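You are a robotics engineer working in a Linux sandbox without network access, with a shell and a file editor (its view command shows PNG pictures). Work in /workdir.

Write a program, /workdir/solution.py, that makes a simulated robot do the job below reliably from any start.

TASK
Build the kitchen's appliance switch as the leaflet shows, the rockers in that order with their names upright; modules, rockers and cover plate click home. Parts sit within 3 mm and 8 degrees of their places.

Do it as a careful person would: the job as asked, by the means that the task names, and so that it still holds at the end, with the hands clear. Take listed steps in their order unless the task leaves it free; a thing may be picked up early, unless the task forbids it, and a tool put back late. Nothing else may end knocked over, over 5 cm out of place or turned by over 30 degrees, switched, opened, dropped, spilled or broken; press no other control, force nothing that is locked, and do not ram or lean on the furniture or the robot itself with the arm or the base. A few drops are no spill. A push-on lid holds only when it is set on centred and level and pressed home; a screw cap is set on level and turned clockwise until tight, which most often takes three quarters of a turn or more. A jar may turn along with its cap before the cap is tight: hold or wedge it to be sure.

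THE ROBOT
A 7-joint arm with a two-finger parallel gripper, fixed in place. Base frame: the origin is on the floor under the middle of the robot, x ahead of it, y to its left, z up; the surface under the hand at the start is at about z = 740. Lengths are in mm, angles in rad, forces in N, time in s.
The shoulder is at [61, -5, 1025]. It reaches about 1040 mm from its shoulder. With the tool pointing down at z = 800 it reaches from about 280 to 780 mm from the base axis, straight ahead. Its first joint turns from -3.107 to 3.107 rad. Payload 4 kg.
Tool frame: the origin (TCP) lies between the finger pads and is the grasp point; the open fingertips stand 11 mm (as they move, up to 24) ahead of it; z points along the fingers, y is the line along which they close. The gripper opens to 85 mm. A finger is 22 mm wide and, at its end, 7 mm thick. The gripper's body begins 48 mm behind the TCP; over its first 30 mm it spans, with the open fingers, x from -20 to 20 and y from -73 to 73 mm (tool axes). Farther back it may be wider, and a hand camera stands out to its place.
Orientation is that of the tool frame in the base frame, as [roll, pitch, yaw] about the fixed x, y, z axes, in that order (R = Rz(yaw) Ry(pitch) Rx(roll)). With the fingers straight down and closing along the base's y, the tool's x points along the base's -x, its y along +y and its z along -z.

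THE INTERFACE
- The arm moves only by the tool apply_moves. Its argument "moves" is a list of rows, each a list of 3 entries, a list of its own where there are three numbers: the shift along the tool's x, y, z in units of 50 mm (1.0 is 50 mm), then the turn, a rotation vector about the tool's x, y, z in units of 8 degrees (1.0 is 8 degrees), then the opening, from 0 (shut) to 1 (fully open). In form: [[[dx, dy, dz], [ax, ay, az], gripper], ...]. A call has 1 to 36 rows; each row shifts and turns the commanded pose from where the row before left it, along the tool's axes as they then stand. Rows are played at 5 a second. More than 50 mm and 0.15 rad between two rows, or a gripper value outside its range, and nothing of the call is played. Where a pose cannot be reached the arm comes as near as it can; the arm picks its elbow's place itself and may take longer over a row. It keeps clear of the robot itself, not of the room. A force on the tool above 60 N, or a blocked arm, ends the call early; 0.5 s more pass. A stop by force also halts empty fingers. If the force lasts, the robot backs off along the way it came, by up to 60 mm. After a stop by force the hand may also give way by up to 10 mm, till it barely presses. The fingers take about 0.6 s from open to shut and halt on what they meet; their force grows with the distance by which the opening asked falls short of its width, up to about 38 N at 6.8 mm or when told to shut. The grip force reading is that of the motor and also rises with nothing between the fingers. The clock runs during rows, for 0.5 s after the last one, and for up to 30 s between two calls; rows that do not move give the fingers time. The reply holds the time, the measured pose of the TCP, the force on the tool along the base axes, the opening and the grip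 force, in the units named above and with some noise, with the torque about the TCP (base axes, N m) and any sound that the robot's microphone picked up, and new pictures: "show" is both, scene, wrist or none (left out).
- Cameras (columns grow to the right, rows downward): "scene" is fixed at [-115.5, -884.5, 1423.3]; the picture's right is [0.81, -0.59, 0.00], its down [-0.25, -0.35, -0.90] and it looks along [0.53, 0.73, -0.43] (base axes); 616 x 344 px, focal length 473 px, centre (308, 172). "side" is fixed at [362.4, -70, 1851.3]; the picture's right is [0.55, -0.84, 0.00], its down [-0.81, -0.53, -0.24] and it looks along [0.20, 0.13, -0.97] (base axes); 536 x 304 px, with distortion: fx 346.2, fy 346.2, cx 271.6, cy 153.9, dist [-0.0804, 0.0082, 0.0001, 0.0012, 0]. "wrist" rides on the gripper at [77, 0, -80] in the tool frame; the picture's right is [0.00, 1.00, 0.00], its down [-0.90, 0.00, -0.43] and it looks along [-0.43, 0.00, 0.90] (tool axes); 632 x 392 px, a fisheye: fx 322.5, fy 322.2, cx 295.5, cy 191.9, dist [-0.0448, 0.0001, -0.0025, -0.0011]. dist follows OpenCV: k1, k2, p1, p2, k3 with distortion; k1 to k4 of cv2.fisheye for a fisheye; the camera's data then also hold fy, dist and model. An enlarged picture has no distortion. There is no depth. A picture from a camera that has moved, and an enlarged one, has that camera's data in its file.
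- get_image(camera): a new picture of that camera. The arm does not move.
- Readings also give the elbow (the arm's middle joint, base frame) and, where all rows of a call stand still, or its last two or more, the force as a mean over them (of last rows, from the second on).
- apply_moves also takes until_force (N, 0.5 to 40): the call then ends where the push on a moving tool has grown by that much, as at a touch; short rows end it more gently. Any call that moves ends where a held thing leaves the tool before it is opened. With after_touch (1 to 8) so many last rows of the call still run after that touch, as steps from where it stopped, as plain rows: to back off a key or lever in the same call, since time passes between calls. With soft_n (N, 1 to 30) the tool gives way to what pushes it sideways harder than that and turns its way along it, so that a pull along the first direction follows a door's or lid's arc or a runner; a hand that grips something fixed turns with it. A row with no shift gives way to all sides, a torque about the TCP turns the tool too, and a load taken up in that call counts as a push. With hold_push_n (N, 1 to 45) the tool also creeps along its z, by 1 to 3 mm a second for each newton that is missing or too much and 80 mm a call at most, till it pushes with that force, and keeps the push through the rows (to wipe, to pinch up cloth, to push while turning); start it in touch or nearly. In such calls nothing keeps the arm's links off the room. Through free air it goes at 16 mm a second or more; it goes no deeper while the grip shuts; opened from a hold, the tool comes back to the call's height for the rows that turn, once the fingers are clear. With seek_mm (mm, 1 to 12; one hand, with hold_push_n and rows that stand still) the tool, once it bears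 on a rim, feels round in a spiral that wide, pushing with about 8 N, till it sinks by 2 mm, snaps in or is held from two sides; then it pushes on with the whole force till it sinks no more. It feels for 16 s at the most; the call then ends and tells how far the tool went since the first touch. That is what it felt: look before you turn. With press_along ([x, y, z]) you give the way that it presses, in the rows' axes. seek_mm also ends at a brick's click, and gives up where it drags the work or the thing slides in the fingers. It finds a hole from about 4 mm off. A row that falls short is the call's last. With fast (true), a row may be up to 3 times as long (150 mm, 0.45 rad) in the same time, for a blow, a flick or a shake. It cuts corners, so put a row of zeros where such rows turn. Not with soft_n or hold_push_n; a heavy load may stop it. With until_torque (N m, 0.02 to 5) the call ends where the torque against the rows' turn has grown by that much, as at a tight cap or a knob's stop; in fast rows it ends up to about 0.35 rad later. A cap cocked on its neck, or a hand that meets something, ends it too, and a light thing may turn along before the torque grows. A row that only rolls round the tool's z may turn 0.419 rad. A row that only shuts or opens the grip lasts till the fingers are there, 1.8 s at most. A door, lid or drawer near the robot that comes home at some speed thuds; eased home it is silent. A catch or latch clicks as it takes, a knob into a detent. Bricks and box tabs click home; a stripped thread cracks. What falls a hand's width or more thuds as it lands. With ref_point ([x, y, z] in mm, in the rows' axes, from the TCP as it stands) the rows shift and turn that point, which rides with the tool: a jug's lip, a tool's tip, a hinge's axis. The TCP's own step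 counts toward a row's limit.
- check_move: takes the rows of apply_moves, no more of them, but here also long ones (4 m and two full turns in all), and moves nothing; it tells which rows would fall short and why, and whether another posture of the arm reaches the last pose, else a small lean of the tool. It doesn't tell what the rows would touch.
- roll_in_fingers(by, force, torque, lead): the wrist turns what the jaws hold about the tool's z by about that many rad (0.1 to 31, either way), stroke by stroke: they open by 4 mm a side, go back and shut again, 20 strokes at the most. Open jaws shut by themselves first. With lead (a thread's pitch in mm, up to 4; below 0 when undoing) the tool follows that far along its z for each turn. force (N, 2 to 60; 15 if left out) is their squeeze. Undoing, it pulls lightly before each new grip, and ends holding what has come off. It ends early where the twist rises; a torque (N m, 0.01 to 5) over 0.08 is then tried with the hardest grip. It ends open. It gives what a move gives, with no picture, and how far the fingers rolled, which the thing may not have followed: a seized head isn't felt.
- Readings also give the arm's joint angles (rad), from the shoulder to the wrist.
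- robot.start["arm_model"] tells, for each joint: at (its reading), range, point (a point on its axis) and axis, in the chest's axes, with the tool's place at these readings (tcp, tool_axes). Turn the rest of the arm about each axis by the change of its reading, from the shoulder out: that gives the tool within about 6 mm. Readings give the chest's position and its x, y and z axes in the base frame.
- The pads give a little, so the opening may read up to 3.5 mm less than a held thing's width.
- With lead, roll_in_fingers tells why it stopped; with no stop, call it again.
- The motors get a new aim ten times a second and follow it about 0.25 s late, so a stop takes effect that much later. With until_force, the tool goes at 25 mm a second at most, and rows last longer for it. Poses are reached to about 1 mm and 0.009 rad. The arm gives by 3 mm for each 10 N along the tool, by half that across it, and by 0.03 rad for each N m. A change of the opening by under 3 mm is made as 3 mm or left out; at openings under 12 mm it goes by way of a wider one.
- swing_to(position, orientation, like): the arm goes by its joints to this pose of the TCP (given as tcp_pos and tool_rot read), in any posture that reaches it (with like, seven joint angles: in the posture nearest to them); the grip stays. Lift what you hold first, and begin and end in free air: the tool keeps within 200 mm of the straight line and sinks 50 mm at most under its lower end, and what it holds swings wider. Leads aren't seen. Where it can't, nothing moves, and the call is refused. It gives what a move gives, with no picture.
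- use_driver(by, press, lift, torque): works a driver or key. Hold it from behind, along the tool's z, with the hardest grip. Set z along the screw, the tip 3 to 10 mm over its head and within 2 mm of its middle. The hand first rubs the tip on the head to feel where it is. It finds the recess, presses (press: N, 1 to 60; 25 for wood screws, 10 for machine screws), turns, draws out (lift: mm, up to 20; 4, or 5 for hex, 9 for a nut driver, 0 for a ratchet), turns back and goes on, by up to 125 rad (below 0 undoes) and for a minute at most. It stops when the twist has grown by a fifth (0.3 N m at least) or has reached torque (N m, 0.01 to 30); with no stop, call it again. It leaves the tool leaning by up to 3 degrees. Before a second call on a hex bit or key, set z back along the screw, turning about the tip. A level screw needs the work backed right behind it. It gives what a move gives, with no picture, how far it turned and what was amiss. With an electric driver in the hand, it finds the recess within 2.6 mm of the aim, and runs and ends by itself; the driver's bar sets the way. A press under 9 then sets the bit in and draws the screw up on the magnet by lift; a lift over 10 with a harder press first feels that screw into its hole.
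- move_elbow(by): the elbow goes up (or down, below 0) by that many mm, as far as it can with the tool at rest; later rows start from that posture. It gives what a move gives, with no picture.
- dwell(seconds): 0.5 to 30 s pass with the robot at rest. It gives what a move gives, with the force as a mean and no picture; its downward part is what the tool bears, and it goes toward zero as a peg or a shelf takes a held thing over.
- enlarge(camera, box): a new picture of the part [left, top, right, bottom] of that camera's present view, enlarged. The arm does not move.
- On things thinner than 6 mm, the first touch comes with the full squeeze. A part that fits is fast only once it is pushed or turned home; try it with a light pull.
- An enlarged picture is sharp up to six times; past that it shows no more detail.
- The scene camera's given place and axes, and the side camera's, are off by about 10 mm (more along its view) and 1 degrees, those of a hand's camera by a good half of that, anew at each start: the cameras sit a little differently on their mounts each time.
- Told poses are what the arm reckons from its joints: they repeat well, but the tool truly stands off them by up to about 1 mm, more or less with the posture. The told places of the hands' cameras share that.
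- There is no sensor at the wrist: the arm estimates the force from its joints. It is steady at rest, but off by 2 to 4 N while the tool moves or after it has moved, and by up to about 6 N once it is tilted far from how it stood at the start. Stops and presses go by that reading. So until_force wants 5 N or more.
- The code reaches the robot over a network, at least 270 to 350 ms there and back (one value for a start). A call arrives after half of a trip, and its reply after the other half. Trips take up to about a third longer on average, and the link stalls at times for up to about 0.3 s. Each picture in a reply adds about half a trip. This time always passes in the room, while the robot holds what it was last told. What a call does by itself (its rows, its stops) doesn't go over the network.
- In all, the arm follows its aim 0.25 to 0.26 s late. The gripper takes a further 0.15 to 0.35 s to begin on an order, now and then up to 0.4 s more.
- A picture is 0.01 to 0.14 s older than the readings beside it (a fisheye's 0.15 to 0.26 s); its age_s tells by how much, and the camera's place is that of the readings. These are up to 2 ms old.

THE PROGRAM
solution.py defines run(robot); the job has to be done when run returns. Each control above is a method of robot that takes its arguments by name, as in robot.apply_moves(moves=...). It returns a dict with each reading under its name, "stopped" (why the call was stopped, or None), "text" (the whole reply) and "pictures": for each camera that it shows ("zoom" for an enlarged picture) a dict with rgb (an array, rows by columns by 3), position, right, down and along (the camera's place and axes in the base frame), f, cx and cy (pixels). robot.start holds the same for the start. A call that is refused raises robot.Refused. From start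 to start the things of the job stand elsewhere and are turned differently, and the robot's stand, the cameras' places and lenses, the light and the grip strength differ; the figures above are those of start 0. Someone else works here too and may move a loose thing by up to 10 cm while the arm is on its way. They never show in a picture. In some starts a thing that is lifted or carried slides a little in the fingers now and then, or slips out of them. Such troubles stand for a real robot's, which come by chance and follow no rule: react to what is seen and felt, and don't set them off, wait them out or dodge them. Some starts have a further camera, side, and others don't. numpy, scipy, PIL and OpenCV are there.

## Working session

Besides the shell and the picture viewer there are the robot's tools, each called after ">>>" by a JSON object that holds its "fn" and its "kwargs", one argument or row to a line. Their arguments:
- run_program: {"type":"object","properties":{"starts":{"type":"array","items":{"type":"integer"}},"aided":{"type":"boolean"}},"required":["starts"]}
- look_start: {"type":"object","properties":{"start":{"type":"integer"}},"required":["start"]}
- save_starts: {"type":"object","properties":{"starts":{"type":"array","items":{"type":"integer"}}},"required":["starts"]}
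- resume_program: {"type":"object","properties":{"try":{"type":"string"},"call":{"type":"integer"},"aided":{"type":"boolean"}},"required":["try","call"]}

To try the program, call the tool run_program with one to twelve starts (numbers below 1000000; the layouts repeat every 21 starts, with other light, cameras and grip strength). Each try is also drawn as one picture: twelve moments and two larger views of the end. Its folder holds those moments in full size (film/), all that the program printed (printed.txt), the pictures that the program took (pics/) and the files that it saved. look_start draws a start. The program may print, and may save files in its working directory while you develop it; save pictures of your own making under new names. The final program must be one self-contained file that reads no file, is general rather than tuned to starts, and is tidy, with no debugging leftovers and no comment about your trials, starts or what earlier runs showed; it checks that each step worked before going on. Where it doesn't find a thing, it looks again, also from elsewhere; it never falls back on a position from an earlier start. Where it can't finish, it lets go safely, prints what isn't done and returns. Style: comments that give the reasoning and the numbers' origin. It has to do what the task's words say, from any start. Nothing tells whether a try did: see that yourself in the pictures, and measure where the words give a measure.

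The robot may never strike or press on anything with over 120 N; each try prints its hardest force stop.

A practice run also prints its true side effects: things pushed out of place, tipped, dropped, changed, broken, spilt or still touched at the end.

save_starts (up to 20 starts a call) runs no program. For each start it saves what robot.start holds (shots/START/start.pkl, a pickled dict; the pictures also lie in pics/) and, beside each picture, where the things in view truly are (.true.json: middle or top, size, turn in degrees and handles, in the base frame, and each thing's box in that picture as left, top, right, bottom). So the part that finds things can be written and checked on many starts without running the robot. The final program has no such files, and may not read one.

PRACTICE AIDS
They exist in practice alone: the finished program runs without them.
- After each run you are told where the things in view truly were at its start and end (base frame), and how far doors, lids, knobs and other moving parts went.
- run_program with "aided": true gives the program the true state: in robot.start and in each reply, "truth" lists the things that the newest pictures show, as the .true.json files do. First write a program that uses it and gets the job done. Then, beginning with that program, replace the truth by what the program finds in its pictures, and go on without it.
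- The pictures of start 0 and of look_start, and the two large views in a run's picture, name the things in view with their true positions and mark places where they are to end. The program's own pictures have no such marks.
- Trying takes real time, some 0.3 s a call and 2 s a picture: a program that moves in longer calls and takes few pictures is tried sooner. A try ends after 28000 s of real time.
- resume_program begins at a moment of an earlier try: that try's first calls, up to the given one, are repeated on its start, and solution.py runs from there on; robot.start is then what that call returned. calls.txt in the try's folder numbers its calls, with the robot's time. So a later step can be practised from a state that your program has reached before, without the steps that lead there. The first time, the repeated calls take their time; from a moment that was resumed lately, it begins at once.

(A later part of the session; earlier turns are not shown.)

```bash
cd /workdir; ls; ls dev dev/src; wc -l dev/src/*.py; cat dev/build.sh; cat dev/sub.py
```

```text
dev
dev.txt
pics
runs
shots
solution.py
start0
dev:
a.png
b.png
build.sh
core.py
dims.pkl
dims.py
dims2.py
dry.py
exp0.py
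exp1.py
handov.py
harness.py
ikstudy.py
log.py
mc.py
meas.py
mont.py
ov.py
ov_scene_0.png
ov_scene_12.png
ov_side_0.png
ov_side_12.png
ov_wrist_0.png
ov_wrist_12.png
pads.py
replay.py
res.py
show.py
src
src_026
sub.py
sweep_exp.py
t_217.py
t_back.py
t_back2.py
t_fall.py
t_fg.py
t_hand.py
t_height.py
t_leaf.py
t_lean.py
t_loop.py
t_mask.py
t_one.py
t_reach.py
t_rec.py
t_sat.py
t_side.py
t_slip.py
t_slipstat.py
t_tilt.py
t_track.py
t_track2.py
t_track3.py
t_white.py
t_white2.py
tracks_010_start0.pkl
tracks_010_start1.pkl
v6.py
why.py
worlds.pkl
worlds.py
x_drop.py
x_flip.py
x_open.py
x_survey.py

dev/src:
10_base.py
20_shapes.py
30_view.py
40_arm.py
50_bench.py
60_grasp.py
70_job.py
   97 dev/src/10_base.py
  182 dev/src/20_shapes.py
  280 dev/src/30_view.py
  280 dev/src/40_arm.py
  338 dev/src/50_bench.py
  109 dev/src/60_grasp.py
  535 dev/src/70_job.py
 1821 total
#!/bin/bash
# build.sh: core only; build.sh dev [extra]: solution with harness; build.sh final
cd /workdir; cat dev/src/*.py > dev/core.py
[ "$1" = dev ] && cat dev/core.py dev/harness.py $2 > solution.py
[ "$1" = final ] && cp dev/core.py solution.py
true
A,B,G,J,V,S='dev/src/40_arm.py','dev/src/50_bench.py','dev/src/60_grasp.py','dev/src/70_job.py','dev/src/30_view.py','dev/src/20_shapes.py'
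def sub(f,a,b):
    s=open(f).read();assert s.count(a)==1,(f,s.count(a),a);open(f,'w').write(s.replace(a,b))
```

```bash
cd /workdir; cat dev/src/0*.py dev/src/10_base.py dev/src/20_shapes.py
```

```text
"""Build the five-gang appliance switch that the leaflet shows.

The hand camera finds every part by fitting its known outline to enlarged
pictures. A part that lies on its side, or too far out for a hand that points
straight down, is first set upright on a free spot. Each part is then taken
from above, measured again in the fingers over its seat, set in and pressed
until it snaps. Lengths are in mm, angles in rad, forces in N; a pose is a
4 x 4 matrix in the robot's base frame unless its name says otherwise.
"""
import itertools
from contextlib import suppress
from functools import cached_property

import cv2
import numpy as np
from scipy import ndimage
from scipy.optimize import least_squares, linear_sum_assignment
from scipy.spatial import ConvexHull
from scipy.spatial.transform import Rotation

DEG = np.pi / 180
X, Y, Z = np.eye(3)


class Trouble(Exception):
    """A step did not work; the caller may look again and try otherwise."""


# ---------------------------------------------------------------- geometry

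def pose(rotation=np.eye(3), position=(0, 0, 0)):
    matrix = np.eye(4)
    matrix[:3, :3], matrix[:3, 3] = rotation, position
    return matrix


def shift(*position):
    return pose(position=np.ravel(position))


def turn(vector):
    return pose(Rotation.from_rotvec(vector).as_matrix())


def nudge(step):
    """The pose of a six-vector: a shift, then a rotation vector."""
    return shift(step[:3]) @ turn(step[3:])


def inverse(matrix):
    return pose(matrix[:3, :3].T, -matrix[:3, :3].T @ matrix[:3, 3])


def carry(matrix, points):
    return np.asarray(points) @ matrix[:3, :3].T + matrix[:3, 3]


def difference(a, b):
    """The six-vector that leads from pose a to pose b, in a's axes."""
    step = inverse(a) @ b
    return np.r_[step[:3, 3], Rotation.from_matrix(step[:3, :3]).as_rotvec()]


def length(vectors):
    return np.linalg.norm(vectors, axis=-1)


def unit(vectors):
    return vectors / np.maximum(length(vectors), 1e-9)[..., None]


def wrap(angle):
    return (angle + np.pi) % (2 * np.pi) - np.pi


def heading(vector):
    return np.arctan2(vector[1], vector[0])


def swing(a, b):
    """The shortest rotation vector that takes unit vector a to unit vector b."""
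    axis = np.cross(a, b)
    if length(axis) < 1e-9 and a @ b < 0:
        return np.pi * unit(np.cross(a, a[[1, 2, 0]] + [0.1, 0, 0]))
    return unit(axis) * np.arctan2(length(axis), a @ b)


def ring(half_x, half_y, z, x=0.0, y=0.0):
    """The corners of a level rectangle."""
    return np.array([[x + i * half_x, y + j * half_y, z]
                     for i, j in ((-1, -1), (1, -1), (1, 1), (-1, 1))], float)


def block(x0, x1, y0, y1, z0, z1):
    return np.array(list(itertools.product((x0, x1), (y0, y1), (z0, z1))), float)


# ---------------------------------------------------------------- the things

def wires(*rings):
    """The edges round each ring of corners, and from each ring to the next."""
    rings = np.array(rings)
    around = np.stack([rings, np.roll(rings, -1, 1)], 2).reshape(-1, 2, 3)
    across = np.stack([rings[:-1], rings[1:]], 2).reshape(-1, 2, 3)
    return np.vstack([around, across])


def circle(radius, x, z):
    angles = np.arange(12) * 30 * DEG
    return wires(np.c_[x + radius * np.cos(angles), radius * np.sin(angles), np.full(12, z)])


def walls(outer_x, outer_y, inner_x, inner_y, z0, z1):
    """Four blocks round a rectangular opening."""
    half = [block(-outer_x, outer_x, inner_y, outer_y, z0, z1),
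            block(inner_x, outer_x, -outer_y, outer_y, z0, z1)]
    return half + [corners * [-1, -1, 1] for corners in half]


def faces(corners):
    """The planes (outward normal, offset) that bound a convex solid."""
    return np.unique(ConvexHull(corners).equations.round(6), axis=0)


def hidden(points, eye, solids, depth=1.0):
    """Whether a solid lies on the line from the eye, up to `depth` times the way to each point."""
    result = np.zeros(points.shape[:-1], bool)
    for planes in solids:
        # The solid counts as 0.1 mm smaller, so that it does not hide its own edges.
        height = eye @ planes[:, :3].T + planes[:, 3] + 0.1
        climb = (points - eye) @ planes[:, :3].T
        share = -height / np.where(np.abs(climb) < 1e-9, 1e-9, climb)
        result |= np.where(climb < -1e-9, share, 0).max(-1) < np.where(climb >= -1e-9, share, depth).min(-1)
    return result


class Shape:
    """A rigid thing: convex solids, the edges that a picture may show, and how to hold it.

    A grip is (middle, closing axis, width, half size of the faces that the pads meet).
    A mark tells front from back: a point on it and a plain point to either side.
    """

    def __init__(self, name, solids, edges, grips=(), mark=None):
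        self.name, self.solids, self.grips, self.mark = name, solids, grips, mark
        self.planes = [faces(corners) for corners in solids]
        self.corners = np.vstack(solids)
        low, high = self.corners.min(0), self.corners.max(0)
        self.middle, self.radius = (low + high) / 2, length(high - low) / 2
        self.long = self.radius > 60
        self.edges = edges = np.vstack(edges)
        spans = edges[:, 1] - edges[:, 0]
        self.step = 1.3 + self.radius / 25      # between edge points, and between the places of a search
        counts = np.ceil(length(spans) / self.step).astype(int)
        self.points = np.vstack([edge[0] + np.outer((np.arange(count) + 0.5) / count, span)
                                 for edge, span, count in zip(edges, spans, counts)])
        self.directions = np.repeat(unit(spans), counts, 0)
        # Points in and closely round the thing: there a picture shows either it or the table.
        rim = 4 + self.radius / 10
        self.cloud = np.random.default_rng(0).uniform(low - rim, high + rim, (250, 3))
        # A loose part may lie on any side, upright first; the long ones do not stand on end.
        sides = [side for side in (-Z, Z, X, -X, Y, -Y) if abs(side @ (high - low)) < 60] if grips else [-Z]
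        self.rests = [self.rest(side) for side in sides]

    def rest(self, side):
        """The pose of the thing as it lies with that side on the plane z = 0, over the origin."""
        planes = faces(self.corners - self.middle)
        lowest = planes[np.argmax(planes[:, :3] @ side / -planes[:, 3])]
        return shift(0, 0, -lowest[3]) @ turn(swing(lowest[:3], -Z)) @ shift(-self.middle)

    def joined(self, part, offset):
        """This shape with a part mounted on it."""
        return Shape(self.name, self.solids + [carry(offset, corners) for corners in part.solids],
                     [self.edges, carry(offset, part.edges)])


# The kit's sizes, measured from close pictures. x runs along the row of five
# and y away from the reader; a part's origin is in the face that it is seated on.
PITCH = 25.0
WINDOWS = PITCH * np.arange(-2, 3)
ARROW = np.array([[0, -45, -40], [15, -33, -40], [-15, -33, -40]], float)

BOX = Shape(        # with its board; the origin is in the middle of the box's top
    "box",
    [block(-115, 115, -50, 50, -52, -40), block(-78, -72, -3, 3, 0, 7), block(72, 78, -3, 3, 0, 7),
     *walls(88, 29, 66, 23, -40, 0)],
    [wires(ring(115, 50, -52), ring(115, 50, -40)), wires(ring(88, 29, -40), ring(88, 29, 0)),
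     wires(ring(66, 23, -40), ring(66, 23, 0)), wires(ARROW), circle(3, -75, 0), circle(3, 75, 0)],
    mark=np.array([[0, -39, -40], [-22, -39, -40], [22, -39, -40]], float))

FRAME = Shape(
    "frame",
    walls(84, 25, 60.8, 18.3, 0, 8) + [block(x + 10.8, x + 14.2, -19, 19, 0, 7.5) for x in WINDOWS[:4]],
    [wires(ring(84, 25, 0), ring(84, 25, 8)), circle(3.6, -75, 8), circle(3.6, 75, 8)]
    + [wires(ring(*size, x)) for x in WINDOWS for size in ((11.8, 19.3, 8), (10.8, 18.3, 7), (10.8, 18.3, 0))],
    [((0, 0, 4), Y, 50.0, (84, 0, 4)), ((0, 0, 4), X, 28.4, (0, 18, 4))])

FLANGE = [ring(12, 21, 0), ring(12, 21, 8)]
BODY = [ring(10.5, 18, 0), ring(10.5, 18, -25.4), ring(8.9, 16.4, -27)]
NUB = [ring(6, 10, 8), ring(6, 10, 11.8), ring(4.8, 8.8, 13)]
MODULE = Shape(
    "module",
    [np.vstack(rings) for rings in (FLANGE, BODY, NUB)],
    [wires(*rings) for rings in (FLANGE, BODY, NUB)],
    [((0, 0, 4), Y, 42.0, (12, 0, 4)), ((0, 0, 4), X, 24.0, (0, 21, 4)), ((0, 0, -7), Z, 40.0, (5, 9, 0))])

CAP = [ring(11.5, 15, 0), ring(11.5, 15, 11), ring(10.5, 14, 12)]
NAME_BAR = ring(6, 1.5, 12, y=9)
ROCKER = Shape(
    "rocker",
    [np.vstack(CAP)],
    [wires(*CAP), wires(NAME_BAR), wires(ring(6.3, 10.3, 0)), wires(ring(7.3, 11.3, 0))],
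    [((0, 0, 6), Y, 30.0, (11, 0, 6)), ((0, 0, 6), X, 23.0, (0, 15, 6)), ((0, 0, 6), Z, 12.0, (10, 14, 0))],
    mark=np.array([[0, 9, 12], [-8.3, 9, 12], [8.3, 9, 12]]))

COVER = Shape(
    "cover",
    walls(88, 29, 62.5, 16, 17, 20) + walls(88, 29, 85, 26, 0, 17),
    [wires(ring(88, 29, 0), ring(88, 29, 20)), wires(ring(62.5, 16, 20)), wires(ring(85, 26, 0))],
    [((0, 0, 10), Y, 58.0, (88, 0, 10)), ((75, 0, 15), X, 25.5, (0, 16, 5)), ((-75, 0, 15), X, 25.5, (0, 16, 5))])

# An A3 sheet that leans back on its foot plate; the origin is under the middle of its lower edge.
SHEET = shift(0, 0, 8) @ turn(60 * DEG * X)
PAGE = carry(SHEET, ring(210, 148.5, 0, y=148.5))
LEAFLET = Shape("leaflet", [np.vstack([PAGE, PAGE + [0, 4, 0], block(-210, 210, 0, 193, 0, 0)])], [wires(PAGE)])
# On the sheet: the middle of the row of rockers in the view 'from above', and its pitch.
PANEL, PANEL_PITCH = np.array([126.0, 62.0, 0.0]), 15.0


def fingertip(gap):
    """How far the tips stand ahead of the TCP: the fingers swing on links of 57 mm."""
    return np.sqrt(57.15 ** 2 - (gap / 2 - 5.6) ** 2) - 32.75


def finger_solids(gap):
    """What hides things from the hand camera: pads, their backs and the links, in tool axes."""
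    tip, face = fingertip(gap), gap / 2
    half = [block(-11.5, 11.5, face - 0.3, face + 8, tip - 40, tip + 0.5),
            block(-9, 9, face + 6, face + 17, tip - 45, tip - 4),
            np.vstack([block(-16, 16, face - 2, face + 30, tip - 60, tip - 42), block(-20, 20, 5, 74, -95, -85)])]
    return half + [corners * [1, -1, 1] for corners in half]


class Thing:
    """Something on the bench or in the fingers."""

    def __init__(self, shape, place, name=None, fallen=False):
        self.shape, self.place, self.name = shape, place, name or shape.name
        self.loose = bool(shape.grips)
        self.fallen = fallen    # it does not lie flat on the bench, but on or against something

    @property
    def middle(self):
        return carry(self.place, self.shape.middle)

    @property
    def up(self):
        """The upward direction in the thing's own axes."""
        return self.place[2, :3]

    @property
    def rest(self):
        """That rest of its shape which is nearest to how it lies."""
        return max(self.shape.rests, key=lambda rest: rest[2, :3] @ self.up)

    @property
    def solids(self):
        return [carry(self.place, corners) for corners in self.shape.solids]

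    def distance(self, points):
        """How far these points are from the thing, at least."""
        local = carry(inverse(self.place), points)
        result = length(local - self.shape.middle) - self.shape.radius
        near = result < 100
        exact = np.min([(local[near] @ planes[:, :3].T + planes[:, 3]).max(-1) for planes in self.shape.planes], 0)
        result[near] = np.maximum(result[near], exact)
        return result

cat: 'dev/src/0*.py': No such file or directory
```

```bash
cd /workdir; cat dev/src/30_view.py
```

```text
# ---------------------------------------------------------------- pictures

ANY_WAY = [10, 10, 10, 0.1, 0.1, 0.2]      # how far a thing that need not lie flat may be from a guess
TOP_TINTS = np.array([0.10, 0.23])          # of the bench's green top, in white light


def sample(image, pixels):
    """The image's values at these places, blended between pixels; zero outside."""
    flat = pixels.reshape(-1, pixels.shape[-2], 2).astype(np.float32)
    values = cv2.remap(image, flat, None, cv2.INTER_LINEAR)
    return values.reshape(pixels.shape[:-1] + image.shape[2:])


def blur(image, sigma):
    return cv2.GaussianBlur(image, (0, 0), sigma)


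def tints(rgb):
    """How far green outweighs red, and how far blue; as logarithms, which shadows do not change."""
    logs = np.log(rgb + 3)
    return logs[..., 1:2] - logs[..., ::2]


def white_balance(picture):
    """The gains that take the light's colour cast out, judged by the bench's top in this picture.

    Warm or cool light moves the two tints against each other, as 1.6 to 1.
    Summed in that ratio they give about 0.45 for the top and 0 for grey, in any light.
    """
    rgb = blur(np.float32(picture["rgb"]), 2)
    found = tints(rgb[(rgb.min(-1) > 30) & (rgb.max(-1) < 250)])
    green = found[found @ [1, 1.6] > 0.3]
    red, blue = np.exp(np.median(green, 0) - TOP_TINTS) if len(green) > rgb[..., 0].size / 50 else (1, 1)
    return np.float32([red, 1, blue])


def square(reach, step, across=X, along=Y):
    """A grid of offsets in a plane."""
    marks = np.arange(-round(reach / step), round(reach / step) + 1) * step
    return np.array([i * across + j * along for i in marks for j in marks])


def flat_spread(height, tilt=None):
    """How far a thing that lies on a plane may be from a guess: anywhere along it, hardly off it."""
    tilt = tilt or 0.003 + 0.002 * height
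    return [10, 10, height, tilt, tilt, 0.2]


def distinct(scored, count, angle):
    """The first so many poses of a list of (score, pose) that are turned from each other by this angle."""
    chosen = []
    for _, place in scored:
        if all(np.trace(place[:3, :3].T @ other[:3, :3]) < 1 + 2 * np.cos(angle) for other in chosen):
            chosen.append(place)
        if len(chosen) == count:
            break
    return chosen


class View:
    """A picture from the hand camera, plain (fisheye) or enlarged, and what blocks its sight."""

    def __init__(self, picture, gains, mount, tool, gap):
        axes = Rotation.from_matrix(np.array([picture[key] for key in ("right", "down", "along")]).T)
        self.told = pose(axes.as_matrix(), picture["position"])
        self.camera = self.told @ mount
        self.eye = self.camera[:3, 3]
        self.focal = np.array([picture["f"], picture.get("fy", picture["f"])])
        self.centre = np.array([picture["cx"], picture["cy"]]) - 0.5
        self.bend = np.r_[1, picture["dist"]] if picture.get("model") == "fisheye" else None
        self.rgb = np.float32(picture["rgb"]) * gains
        self.size = np.array(self.rgb.shape[1::-1])
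        # A camera's grain grows with the root of the brightness, so in the root it is even.
        self.root = blur(np.sqrt(self.rgb + 4), 1.0)
        self.slopes = [cv2.Sobel(self.root, cv2.CV_32F, i, 1 - i, scale=1 / 8) for i in (1, 0)]
        self.grain = float(np.median(length(np.dstack(self.slopes))))
        self.fingers = [carry(tool, corners) for corners in finger_solids(gap)]
        self.screens = list(self.fingers)

    def project(self, points):
        local = carry(inverse(self.camera), points)
        if self.bend is None:
            return local[..., :2] / np.maximum(local[..., 2:], 1) * self.focal + self.centre
        angle = np.minimum(np.arctan2(length(local[..., :2]), local[..., 2]), 1.4)
        radius = angle * np.polyval(self.bend[::-1], angle ** 2)
        return unit(local[..., :2]) * radius[..., None] * self.focal + self.centre

    def ground(self, pixels, z):
        """Where the rays of these pixels meet the level z."""
        flat = (np.asarray(pixels, float) - self.centre) / self.focal
        if self.bend is not None:
            angles = np.linspace(0, 1.4, 200)
            angle = np.interp(length(flat), angles * np.polyval(self.bend[::-1], angles ** 2), angles)
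            flat = unit(flat) * np.tan(angle)[..., None]
        rays = np.insert(flat, 2, 1, -1) @ self.camera[:3, :3].T
        return self.eye + rays * ((z - self.eye[2]) / np.minimum(rays[..., 2], -1e-3))[..., None]

    @property
    def pixels(self):
        return np.stack(np.meshgrid(*map(np.arange, self.size)), -1)

    def borrow(self, other, image, z):
        """An image that belongs to another view, as it would look in this one if all lay at the level z."""
        return sample(image, other.project(self.ground(self.pixels, z)))

    def changes(self, earlier, z):
        """For each pixel, from -1 where it looks as in an earlier view from this pose to 1 where it does not."""
        then = self.borrow(earlier, earlier.root, z)
        then *= np.median(self.root / np.maximum(then, 1), (0, 1))      # the exposure may differ
        # The two poses may differ by 1 mm, so a pixel may look like any of its neighbours.
        near = np.ones((5, 5), np.uint8)
        excess = np.maximum(self.root - cv2.dilate(then, near), cv2.erode(then, near) - self.root).max(-1)
        return np.clip((excess - 0.5) / 0.3, -1, np.where(cv2.erode(then, near).min(-1) > 1, self.foreign, -1))

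    def scale(self, point):
        """Pixels for each mm, at this point."""
        return self.focal[0] / length(point - self.eye)

    def holds(self, points, margin=4):
        """Whether these points are inside the picture; a fisheye's ends 58 degrees off its axis."""
        pixels = self.project(points)
        return (((pixels > margin) & (pixels < self.size - 1 - margin)).all(-1)
                & (unit(points - self.eye) @ self.camera[:3, 2] > np.cos(58 * DEG)))

    def shows(self, points):
        return self.holds(points) & ~hidden(points, self.eye, [faces(corners) for corners in self.screens])

    def paint(self, solids):
        """The mask of the pixels that these solids cover."""
        mask = np.zeros(self.rgb.shape[:2], np.uint8)
        for corners in solids:
            # A fisheye bends straight edges, so points along them are projected too.
            points = np.linspace(corners[:, None], corners[None], 7).reshape(-1, 3)
            points = points[unit(points - self.eye) @ self.camera[:3, 2] > 0.2]
            if len(points) > 2:
                cv2.fillConvexPoly(mask, cv2.convexHull(self.project(points).round().astype(np.int32)), 1)
        return mask > 0

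    @cached_property
    def foreign(self):
        """For each pixel, from -1 where it shows the bench's green top to 1 where it does not.

        Hue tells more than brightness, which shadows change. Sunlight tints the
        top in patches, so each pixel is compared with the green ones round it.
        """
        rgb = blur(self.rgb, 0.8 if self.bend is not None else 2.5)
        look = np.dstack([tints(rgb), np.log(rgb[..., 1] + 3) / 7])
        green = (look[..., 0] > 0) & (look[..., 1] > 0.07) & (look[..., 0] + look[..., 1] > 0.22)
        if green.mean() < 0.02:
            return np.ones(green.shape, np.float32)
        usual = np.median(look[green], 0)
        odd = length(look - usual) / 2
        for _ in range(3):
            weight = (green & (odd < 0.1)).astype(np.float32)[..., None]
            wide = blur(cv2.resize(np.dstack([(look - usual) * weight, weight]), None, fx=1 / 8, fy=1 / 8,
                                   interpolation=cv2.INTER_AREA), 3 if self.bend is not None else 10)
            odd = length(look - usual - cv2.resize(wide[..., :3] / (wide[..., 3:] + 0.02), tuple(self.size)))
        return np.clip((odd - 0.14) / 0.05, -1, 1).astype(np.float32)

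    def outline(self, shape, place, others=True):
        """The shape's edge points that are in sight, their pixels, and the edges' normals there."""
        points = carry(place, shape.points)
        seen = ~hidden(shape.points, carry(inverse(place), self.eye), shape.planes)
        if others:
            seen &= self.shows(points)
        pixels = self.project(points[seen])
        along = unit(self.project(carry(place, shape.points + 0.1 * shape.directions)[seen]) - pixels)
        return points[seen], pixels, along[:, ::-1] * [1, -1]

    def ridges(self, pixels, normals, reach):
        """Where picture edges cross each normal, in pixels from its point, and how clearly (0 to 1)."""
        steps = np.arange(-reach - 2, reach + 3.0)
        spots = pixels[:, None] + steps[:, None] * normals[:, None]
        along = normals[:, None, ::-1] * [1, -1]
        profile = sum(sample(self.root, spots + aside * along) for aside in (-3, -1.5, 0, 1.5, 3)) / 5
        slope = length(profile[:, 2:] - profile[:, :-2]) / 2
        before, here, after = slope[:, :-2], slope[:, 1:-1], slope[:, 2:]
        peak = (here > before) & (here >= after)
        offsets = steps[2:-2] + 0.5 * peak * (before - after) / np.minimum(before - 2 * here + after, -1e-6)
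        return offsets, peak * here ** 3 / (here ** 3 + (2 * self.grain) ** 3)

    def contrast(self, shape, place, offsets=np.zeros((1, 3))):
        """How well the shape parts 'not table' from 'table' (1 at best), for each shift of it."""
        inside = hidden(shape.cloud, carry(inverse(place), self.eye), shape.planes, 9.0)
        values = sample(self.clear_foreign, self.project(carry(place, shape.cloud) + offsets[:, None]))
        return (values[:, inside].mean(1) - values[:, ~inside].mean(1)) / 2

    def marked(self, shape, place):
        """From 0.3 if the shape's mark stands out where it should, to -0.3 if it does so at the other end."""
        if shape.mark is None:
            return 0.0
        evidence = []
        for points in (shape.mark, shape.mark * [-1, -1, 1]):
            mark, left, right = sample(self.root, self.project(carry(place, points)))
            seen = self.shows(carry(place, points)) & ~hidden(points, carry(inverse(place), self.eye), shape.planes)
            evidence.append(np.clip(min(length(mark - left), length(mark - right)) / 2, 0, 1) - 0.5 if seen.all() else 0)
        return 0.4 * evidence[0] - 0.2 * evidence[1]

    def favour(self, shape, place):
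        """What decides between poses that fit alike: the mark, and that the flat frame seldom turns on its back."""
        return self.marked(shape, place) / 2 - 0.2 * (shape is FRAME and place[2, 2] < 0)

    def either_face(self, place, spread):
        """The frame's pose and share, decided between its two faces: only the upper one has chamfered windows."""
        turned = place @ shift(2 * FRAME.middle) @ turn(np.pi * X)
        places = sorted((place, turned), key=lambda place: place[:3, 2] @ (place[:3, 3] - self.eye))
        upper, lower = (self.fit(FRAME, place, spread, reach=1.5)[:2] for place in places)
        # From close by, faint chamfers cost a fit up to 15 % of its share, and lacking ones over 25 %.
        return upper if upper[1] > 0.78 * lower[1] else lower

    @cached_property
    def clear_foreign(self):
        return self.foreign * ~self.paint(self.screens)

    def search(self, shape, places, offsets, step, on_table):
        """Score each place at each offset (a grid `step` mm wide); the best score and pose for each place."""
        sx, sy = self.slopes
        sigma = max(1.0, 0.4 * step * self.scale(carry(places[0], shape.middle)))
        # The doubled angle of the picture's slope tells an edge's direction, whichever side is brighter.
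        tensor = blur(np.dstack([(sx * sx - sy * sy).sum(2), 2 * (sx * sy).sum(2), (sx * sx + sy * sy).sum(2)]), sigma)
        field = tensor[..., :2] / (tensor[..., 2:] + (2 * self.grain) ** 2) * ~self.paint(self.screens)[..., None]
        results = []
        for place in places:
            points, _, normals = self.outline(shape, place, others=False)
            doubled = np.c_[normals[:, 0] ** 2 - normals[:, 1] ** 2, 2 * normals[:, 0] * normals[:, 1]]
            scores = (sample(field, self.project(points[::2] + offsets[:, None])) * doubled[::2]).sum(2).mean(1)
            if on_table:
                scores += self.contrast(shape, place, offsets)
            results.append((scores.max(), shift(offsets[scores.argmax()]) @ place))
        return sorted(results, key=lambda result: -result[0])

    def search_all_round(self, shape, point):
        """The pose of a thing near this point that may be tilted in any way, and its share of edge points that fit.

        Round each rest many poses are scored coarsely; the best are shaken, less and less, and scored more finely.
        """
        random, ray, fits = np.random.default_rng(0), unit(point - self.eye), []
        for rest in shape.rests:
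            places = [shift(point) @ turn(random.normal(0, [0.35, 0.35, 0])) @ turn(random.uniform(0, 2 * np.pi) * Z)
                      @ pose(rest[:3, :3]) @ shift(-shape.middle) for _ in range(400)]
            for step, shake in zip(np.geomspace(shape.radius / 6, shape.step / 2, 4), (0.15, 0.08, 0.04, 0)):
                best = distinct(self.search(shape, places, square(2 * step, step), step, True), 5, 0.25)
                places = best + [shift(carry(place, shape.middle) + ray * random.normal(0, 120 * shake))
                                 @ turn(random.normal(0, shake, 3)) @ pose(place[:3, :3]) @ shift(-shape.middle)
                                 for place in best for _ in range(30)]
            fits += [self.fit(shape, place, ANY_WAY, reach=1.5 * shape.step) for place in best]
        # Seen edge-on, a flat part would fit any straight line; so the more points fit, the better.
        merits = [(share - 0.6 + self.contrast(shape, place)[0] / 2 + self.favour(shape, place)) * np.sqrt(count)
                  for place, share, count in fits]
        return fits[np.argmax(merits)][:2]

    def fit(self, shape, guess, spread, axes=np.eye(3), reach=4.0):
        """Draw the shape's edges onto the picture's, from up to `reach` mm off.

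        `spread` is how far the guess may be off (three shifts, three turns, along `axes`).
        Gives the pose, the share of the edge points in sight that lie on an edge, and their number.
        """
        anchor = pose(axes, carry(guess, shape.middle))
        local, step, place = inverse(anchor) @ guess, np.zeros(6), guess
        probes = np.array([0.01] * 3 + [1e-4] * 3)
        # Edges are found to a pixel or so, and the parts' own are rounded by a few tenths of a mm.
        widest, finest = np.maximum([2, 1.2], np.array([reach / 2, 0.25]) * self.scale(anchor[:3, 3]))
        for width in np.r_[np.geomspace(max(widest, finest), finest, 8), finest, finest]:
            points, pixels, normals = self.outline(shape, place)
            if len(points) < 20:
                return guess, 0.0, 0
            offsets, clearness = self.ridges(pixels, normals, int(2.5 * width) + 1)
            pull = clearness * np.exp(-0.5 * (offsets / width) ** 2)
            aim = (pull * offsets).sum(1) / (pull.sum(1) + 1e-9)
            # In a wide search whole edges err alike, so the guess must count for more there.
            weight = np.minimum(pull.sum(1), 1) * finest / width ** 3
            own = carry(inverse(place), points)
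            rates = np.array([((self.project(carry(anchor @ nudge(step + change) @ local, own)) - pixels)
                               * normals).sum(1) for change in np.diag(probes)]) / probes[:, None]
            step = step + np.linalg.solve((rates * weight) @ rates.T + np.diag(np.power(spread, -2.0)),
                                          (rates * weight) @ aim - step / np.square(spread))
            place = anchor @ nudge(step) @ local
        return place, float(pull.max(1).mean()), len(points)
```

```bash
cd /workdir; cat dev/src/40_arm.py
```

```text
# ---------------------------------------------------------------- the arm

DOWN = turn(np.pi * X)      # fingers straight down, the camera toward +x
HAND_LENGTH = 310           # from the wrist's centre to the TCP, by the arm's model
# The arm swings its elbow aside when a wrist joint comes within about 0.3 rad
# of its end or the upper arm stands upright, it is slow and soft when stretched,
# and a wrist that straightens may flip over; so plans keep inside this.
JOINT_LOW = np.array([-2.7, 0.15, -2.7, 0.22, -1.85, 0.24, -2.65])
JOINT_HIGH = np.array([2.7, 1.9, 2.7, 2.33, 1.85, 1.82, 2.65])
SLACK = 0.06        # on a path, which does not end in quite the posture that was planned for its goal
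ROW_MM, ROW_RAD = 45.0, 0.14    # a little under the limits of one row


def hand_spheres(gap):
    """Spheres (x, y, z, radius in tool axes) that cover fingers, links, body and camera."""
    tip, face = fingertip(gap), gap / 2
    half = [(x, face + 3.75, tip - back, 4.0) for x in (-7, 0, 7) for back in (4, 13, 23, 33)]
    half += [(0, face + 8, tip - 13, 7.5), (0, face + 9, tip - 27, 8.5), (0, face + 14, tip - 41, 12)]
    # The outer link runs from the finger's heel to a knuckle that swings forward as the fingers shut.
    heel, knuckle = np.array([face + 25.7, tip - 51]), np.array([57.5 + gap / 16, -63.5 - gap / 3.6])
    half += [(x, *spot, 10.5) for x in (-6, 6) for spot in np.linspace(heel, knuckle, 4)]
    half += [(x, *spot, 11) for x in (-12, 12) for spot in np.linspace([face + 8, tip - 45], [13, -77], 4)]
    half += [(0, 42, -82, 20), (0, 12, -92, 38), (55, 22, -140, 29)]
    middle = [(0, 0, -125, 47), (0, 0, -165, 51), (84, 0, -96, 26), (-42, 0, -100, 33)]
    half = np.array(half, float)
    return np.vstack([half, half * [1, -1, 1, 1], middle])


class Chain:
    """The arm's kinematics, for many postures at once."""

    def __init__(self, start):
        model = start["arm_model"]
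        chest = pose(np.array(start["chest axes"]).T, start["chest position"])
        self.zero = np.array(model["at"])
        self.points = carry(chest, model["point"])
        self.axes = unit(np.array(model["axis"]) @ chest[:3, :3].T)
        self.cross = np.array([np.cross(np.eye(3), axis) for axis in self.axes])
        axes = Rotation.from_matrix(np.array(model["tool_axes"]).T).as_matrix()
        self.tool = chest @ pose(axes, model["tcp"])
        self.hub = self.points[0] * [1, 1, 0]       # on the floor, under the first joint

    def forward(self, joints):
        """The tool's poses, and each joint's point and axis."""
        moved = np.tile(np.eye(4), (len(joints), 1, 1))
        link = moved.copy()
        points, axes = np.empty((2, len(joints), 7, 3))
        for i, (point, cross) in enumerate(zip(self.points, self.cross)):
            points[:, i] = moved[:, :3, :3] @ point + moved[:, :3, 3]
            axes[:, i] = moved[:, :3, :3] @ self.axes[i]
            angle = (joints[:, i] - self.zero[i])[:, None, None]
            link[:, :3, :3] = np.eye(3) + np.sin(angle) * cross + (1 - np.cos(angle)) * (cross @ cross)
            link[:, :3, 3] = point - link[:, :3, :3] @ point
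            moved = moved @ link
        return moved @ self.tool, points, axes

    def approach(self, joints, goals, rounds, free=np.ones(7)):
        """Move toward the goals by least joint motion, as the arm itself does.

        Gives the joints, their points, and whether each goal was met.
        """
        for i in range(rounds + 1):
            tools, points, axes = self.forward(joints)
            twist = Rotation.from_matrix(goals[:, :3, :3] @ tools[:, :3, :3].transpose(0, 2, 1))
            error = np.hstack([(goals[:, :3, 3] - tools[:, :3, 3]) / 1000, twist.as_rotvec()])
            if i == rounds:
                break
            lever = np.cross(axes, tools[:, None, :3, 3] - points) / 1000
            columns = np.concatenate([lever, axes], 2) * free[:, None]
            square = columns.transpose(0, 2, 1) @ columns + 2e-5 * np.eye(6)
            step = (columns @ np.linalg.solve(square, error[..., None]))[..., 0]
            joints = joints + step / np.maximum(1, np.abs(step).max(1, keepdims=True) / 0.35)
        return joints, points, (length(error[:, :3]) < 0.002) & (length(error[:, 3:]) < 0.01)

    def solve(self, goals, slack=0.0):
        """Postures with the elbow on top for these tool poses, their points, and which are inside the limits."""
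        wrist = goals[:, :3, 3] - HAND_LENGTH * goals[:, :3, 2] - self.hub
        bearing = np.arctan2(wrist[:, 1], wrist[:, 0])
        joints = np.tile([0, 0.8, 0, 1.2, 0, 1.0, 0], (len(goals), 1))
        joints[:, 0] = bearing
        joints[:, 6] = wrap(self.twists(goals) + heading((goals[:, :3, 3] - self.hub).T) - bearing)
        joints, points, met = self.approach(joints, goals, 16, np.array([1, 1, 0.3, 1, 1, 1, 1]))
        return joints, points, met & (self.excess(joints) < slack).all(1)

    @staticmethod
    def excess(joints):
        """How far each joint is outside the planning limits."""
        return np.maximum(JOINT_LOW - joints, joints - JOINT_HIGH)

    def twists(self, tools):
        return self.to_polar(tools)[:, 5]

    def to_polar(self, tools):
        """Radius, bearing, height, the tool's lean (a level rotation vector) and its twist.

        Lean and twist count from 'straight down, camera outward', where the last
        joint is at zero; a path that is straight in these numbers suits the arm.
        """
        offset = tools[:, :3, 3] - self.hub
        bearing = heading(offset.T)
        local = Rotation.from_rotvec(np.outer(-bearing, Z)).as_matrix() @ tools[:, :3, :3]
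        axis = np.cross(-Z, local[:, :, 2])
        lean = unit(axis) * np.arctan2(length(axis), -local[:, 2, 2])[:, None]
        upright = Rotation.from_rotvec(-lean).as_matrix() @ local
        return np.c_[length(offset[:, :2]), bearing, offset[:, 2], lean[:, :2], heading(upright[:, :, 0].T)]

    def from_polar(self, polar):
        radius, bearing, height, lean_x, lean_y, twist = np.atleast_2d(polar).T
        rotation = (Rotation.from_rotvec(np.outer(bearing, Z))
                    * Rotation.from_rotvec(np.c_[lean_x, lean_y, 0 * twist])
                    * Rotation.from_rotvec(np.outer(twist, Z)))
        tools = np.tile(np.eye(4), (len(radius), 1, 1))
        tools[:, :3, :3] = rotation.as_matrix() @ DOWN[:3, :3]
        tools[:, :3, 3] = self.hub + np.c_[radius * np.cos(bearing), radius * np.sin(bearing), height]
        return tools

    @staticmethod
    def spheres(points):
        """Centres of spheres along upper arm, forearm and wrist."""
        spans = [(1, 3, np.linspace(0.3, 1, 8)), (3, 5, np.linspace(0.15, 1, 7)), (5, 6, np.array([0.3, 0.6]))]
        return np.concatenate([points[:, None, a] + (points[:, b] - points[:, a])[:, None] * share[:, None]
                               for a, b, share in spans], 1)


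def line(a, b, step_mm=ROW_MM):
    """Poses on the straight way from a to b, one for each row."""
    step = difference(a, b)
    count = int(np.ceil(max(length(step[:3]) / step_mm, length(step[3:]) / ROW_RAD, 1e-6)))
    return [a @ nudge(step * (i + 1) / count) for i in range(count)]


def through(corners, poses):
    """Poses, one for each row, on straight legs between corners whose coordinates `poses` turns into tool poses."""
    path = []
    for here, there in zip(corners, corners[1:]):
        fine = poses(np.linspace(here, there, 9))
        steps = np.array([difference(a, b) for a, b in zip(fine, fine[1:])])
        count = int(np.ceil(8 * max(length(steps[:, :3]).max() / ROW_MM, length(steps[:, 3:]).max() / ROW_RAD) - 0.01))
        # Each later leg begins with a row at rest, or the lagging arm would cut the corner.
        if count:
            path += list(poses(np.linspace(here, there, count + 1)))[not path:]
    return path


class Arm:
    """Plays paths on the robot and keeps its latest readings."""

    def __init__(self, robot):
        self.robot, self.chain = robot, Chain(robot.start)
        self.snapped = False
        self.note(robot.start)
        # Rows count from the commanded pose, which differs from the measured one under load.
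        self.aim, self.opening = self.tool, 85.0

    def note(self, reply):
        self.tool = pose(Rotation.from_euler("xyz", reply["tool_rot"]).as_matrix(), reply["tcp_pos"])
        self.joints, self.gap = np.array(reply["joint angles"]), reply["finger_gap"]
        self.push = reply["ft_force"][2]
        self.snapped |= "snap" in str(reply.get("heard"))

    def order(self, control, **arguments):
        try:
            reply = control(**arguments)
        except self.robot.Refused as refusal:
            raise Trouble(f"the robot refused a move ({refusal})") from None
        self.note(reply)
        return reply["stopped"]

    def play(self, path, opening=None, **options):
        """Follow the poses, one a row; gives the reason if the robot stopped early."""
        if opening is not None:
            self.opening = float(np.clip(opening, 0, 85))
        steps = [difference(a, b) for a, b in zip([self.aim] + path, path)]
        rows = [[(step[:3] / 50).tolist(), (step[3:] / (8 * DEG)).tolist(), self.opening / 85] for step in steps]
        for first in range(0, len(rows), 36):
            stopped = self.order(self.robot.apply_moves, moves=rows[first:first + 36], **options)
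            if stopped:
                self.aim = self.tool
                return stopped
        self.aim = path[-1]
        return None

    def off(self, goal):
        return length(self.tool[:3, 3] - goal[:3, 3])

    def settle(self):
        """Pressing moves the commanded pose by an unknown amount; a free tool at rest shows where it is."""
        if self.off(self.aim) > 2.5:
            self.play([self.aim] * 3)       # a stretched arm is slow to come to rest
        if self.off(self.aim) > 2.5 and abs(self.push) < 8:
            self.aim = self.tool

    def follow(self, path, opening=None):
        """A move through free air."""
        stopped = self.play(path, opening)
        if not stopped:
            self.settle()
            if self.aim is not path[-1]:
                stopped = self.play(line(self.aim, path[-1]))
        if stopped or self.off(path[-1]) > 8:
            self.aim = self.tool
            raise Trouble(f"the arm did not get there ({stopped or 'out of reach'})")

    def go(self, goal):
        self.follow(line(self.aim, goal))

    def grip(self, opening):
        self.play([self.aim], opening)

    def rise(self, height):
        self.play(line(self.aim, shift(0, 0, height) @ self.aim, 25))
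        self.settle()

    def feel(self, goal, force=8, speed=25):
        """Go toward the goal until something resists; whether it did. The force reading wanders by 4 N."""
        return bool(self.play(line(self.aim, goal, speed / 5), until_force=force))

    def lift_elbow(self):
        """Plans count on an elbow on top of the arm, but it drifts aside over many moves."""
        points = self.chain.forward(self.joints[None])[1][0]
        aside = unit(np.cross(Z, points[5] - points[1])) @ (points[3] - points[1])
        if abs(aside) > 70:
            self.order(self.robot.move_elbow, by=200)

    def unwind(self, height):
        """No path leads out of a posture beyond the limits: go up to this height, and by the joints to a plain one."""
        if self.chain.excess(self.joints).max() < SLACK:
            return
        self.rise(max(0, height - self.aim[2, 3]))
        plain = self.chain.from_polar([520, heading(self.tool[:3, 3] - self.chain.hub), height, 0, 0, 0])
        self.order(self.robot.swing_to, position=plain[0, :3, 3].tolist(), like=self.chain.solve(plain)[0][0].tolist(),
                   orientation=Rotation.from_matrix(plain[0, :3, :3]).as_euler("xyz").tolist())
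        self.aim = self.tool

    def ways(self, joints, start, goal):
        """Paths from start to goal. Low ones come first, so that a part which slips has not far to fall."""
        chain = self.chain
        a, b = chain.to_polar(np.array([start, goal]))
        a[5] = joints[6] + wrap(a[5] - joints[6])
        seeds = np.repeat([joints, chain.solve(goal[None])[0][0]], 2, 0)
        for lift in (None, 0, 40, 90, 160, 250, 340):
            corners = np.array([a, a, b, b])
            if lift is not None:
                corners[1:3, 2] = max(a[2], b[2]) + lift
            # A hand that leans far must change its lean as the arm draws in; then straight by the joints is best.
            postures, _, met = chain.approach(seeds, chain.from_polar(corners), 8)
            yield through(corners, chain.from_polar)
            if met.all():
                yield through(postures, lambda postures: chain.forward(postures)[0])
            for radius in (600, 480):
                corners[1:3, 0] = radius
                yield through(corners, chain.from_polar)

    def route(self, joints, start, goal, room):
        """A path from start to goal that the arm can follow with room to spare, or None.

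        `room` tells for tool poses and arm points how far they stay from everything.
        """
        for way in self.ways(joints, start, goal):
            if self.rehearse(joints, [start, *way, goal], room):
                return way + [goal]
        return None

    def rehearse(self, joints, path, room):
        """Whether all of this path is in reach and as free as its ends, up to 20 mm."""
        tools = np.array([a @ nudge(difference(a, b) * share) for a, b in zip(path, path[1:]) for share in (0, 0.5)]
                         + path[-1:])
        free = room(tools, None)
        if free.min() < min(20, free[0] - 2, free[-1] - 2):
            return False
        postures, skeletons, allowed = joints[None], [], np.maximum(self.chain.excess(joints), 0) + SLACK
        for tool in tools:
            postures, points, met = self.chain.approach(postures, tool[None], 3)
            if not met[0] or (self.chain.excess(postures) > allowed).any():
                return False
            skeletons.append(points[0])
        free = room(None, np.array(skeletons))
        return free.min() >= min(0, free[0] - 2)
```

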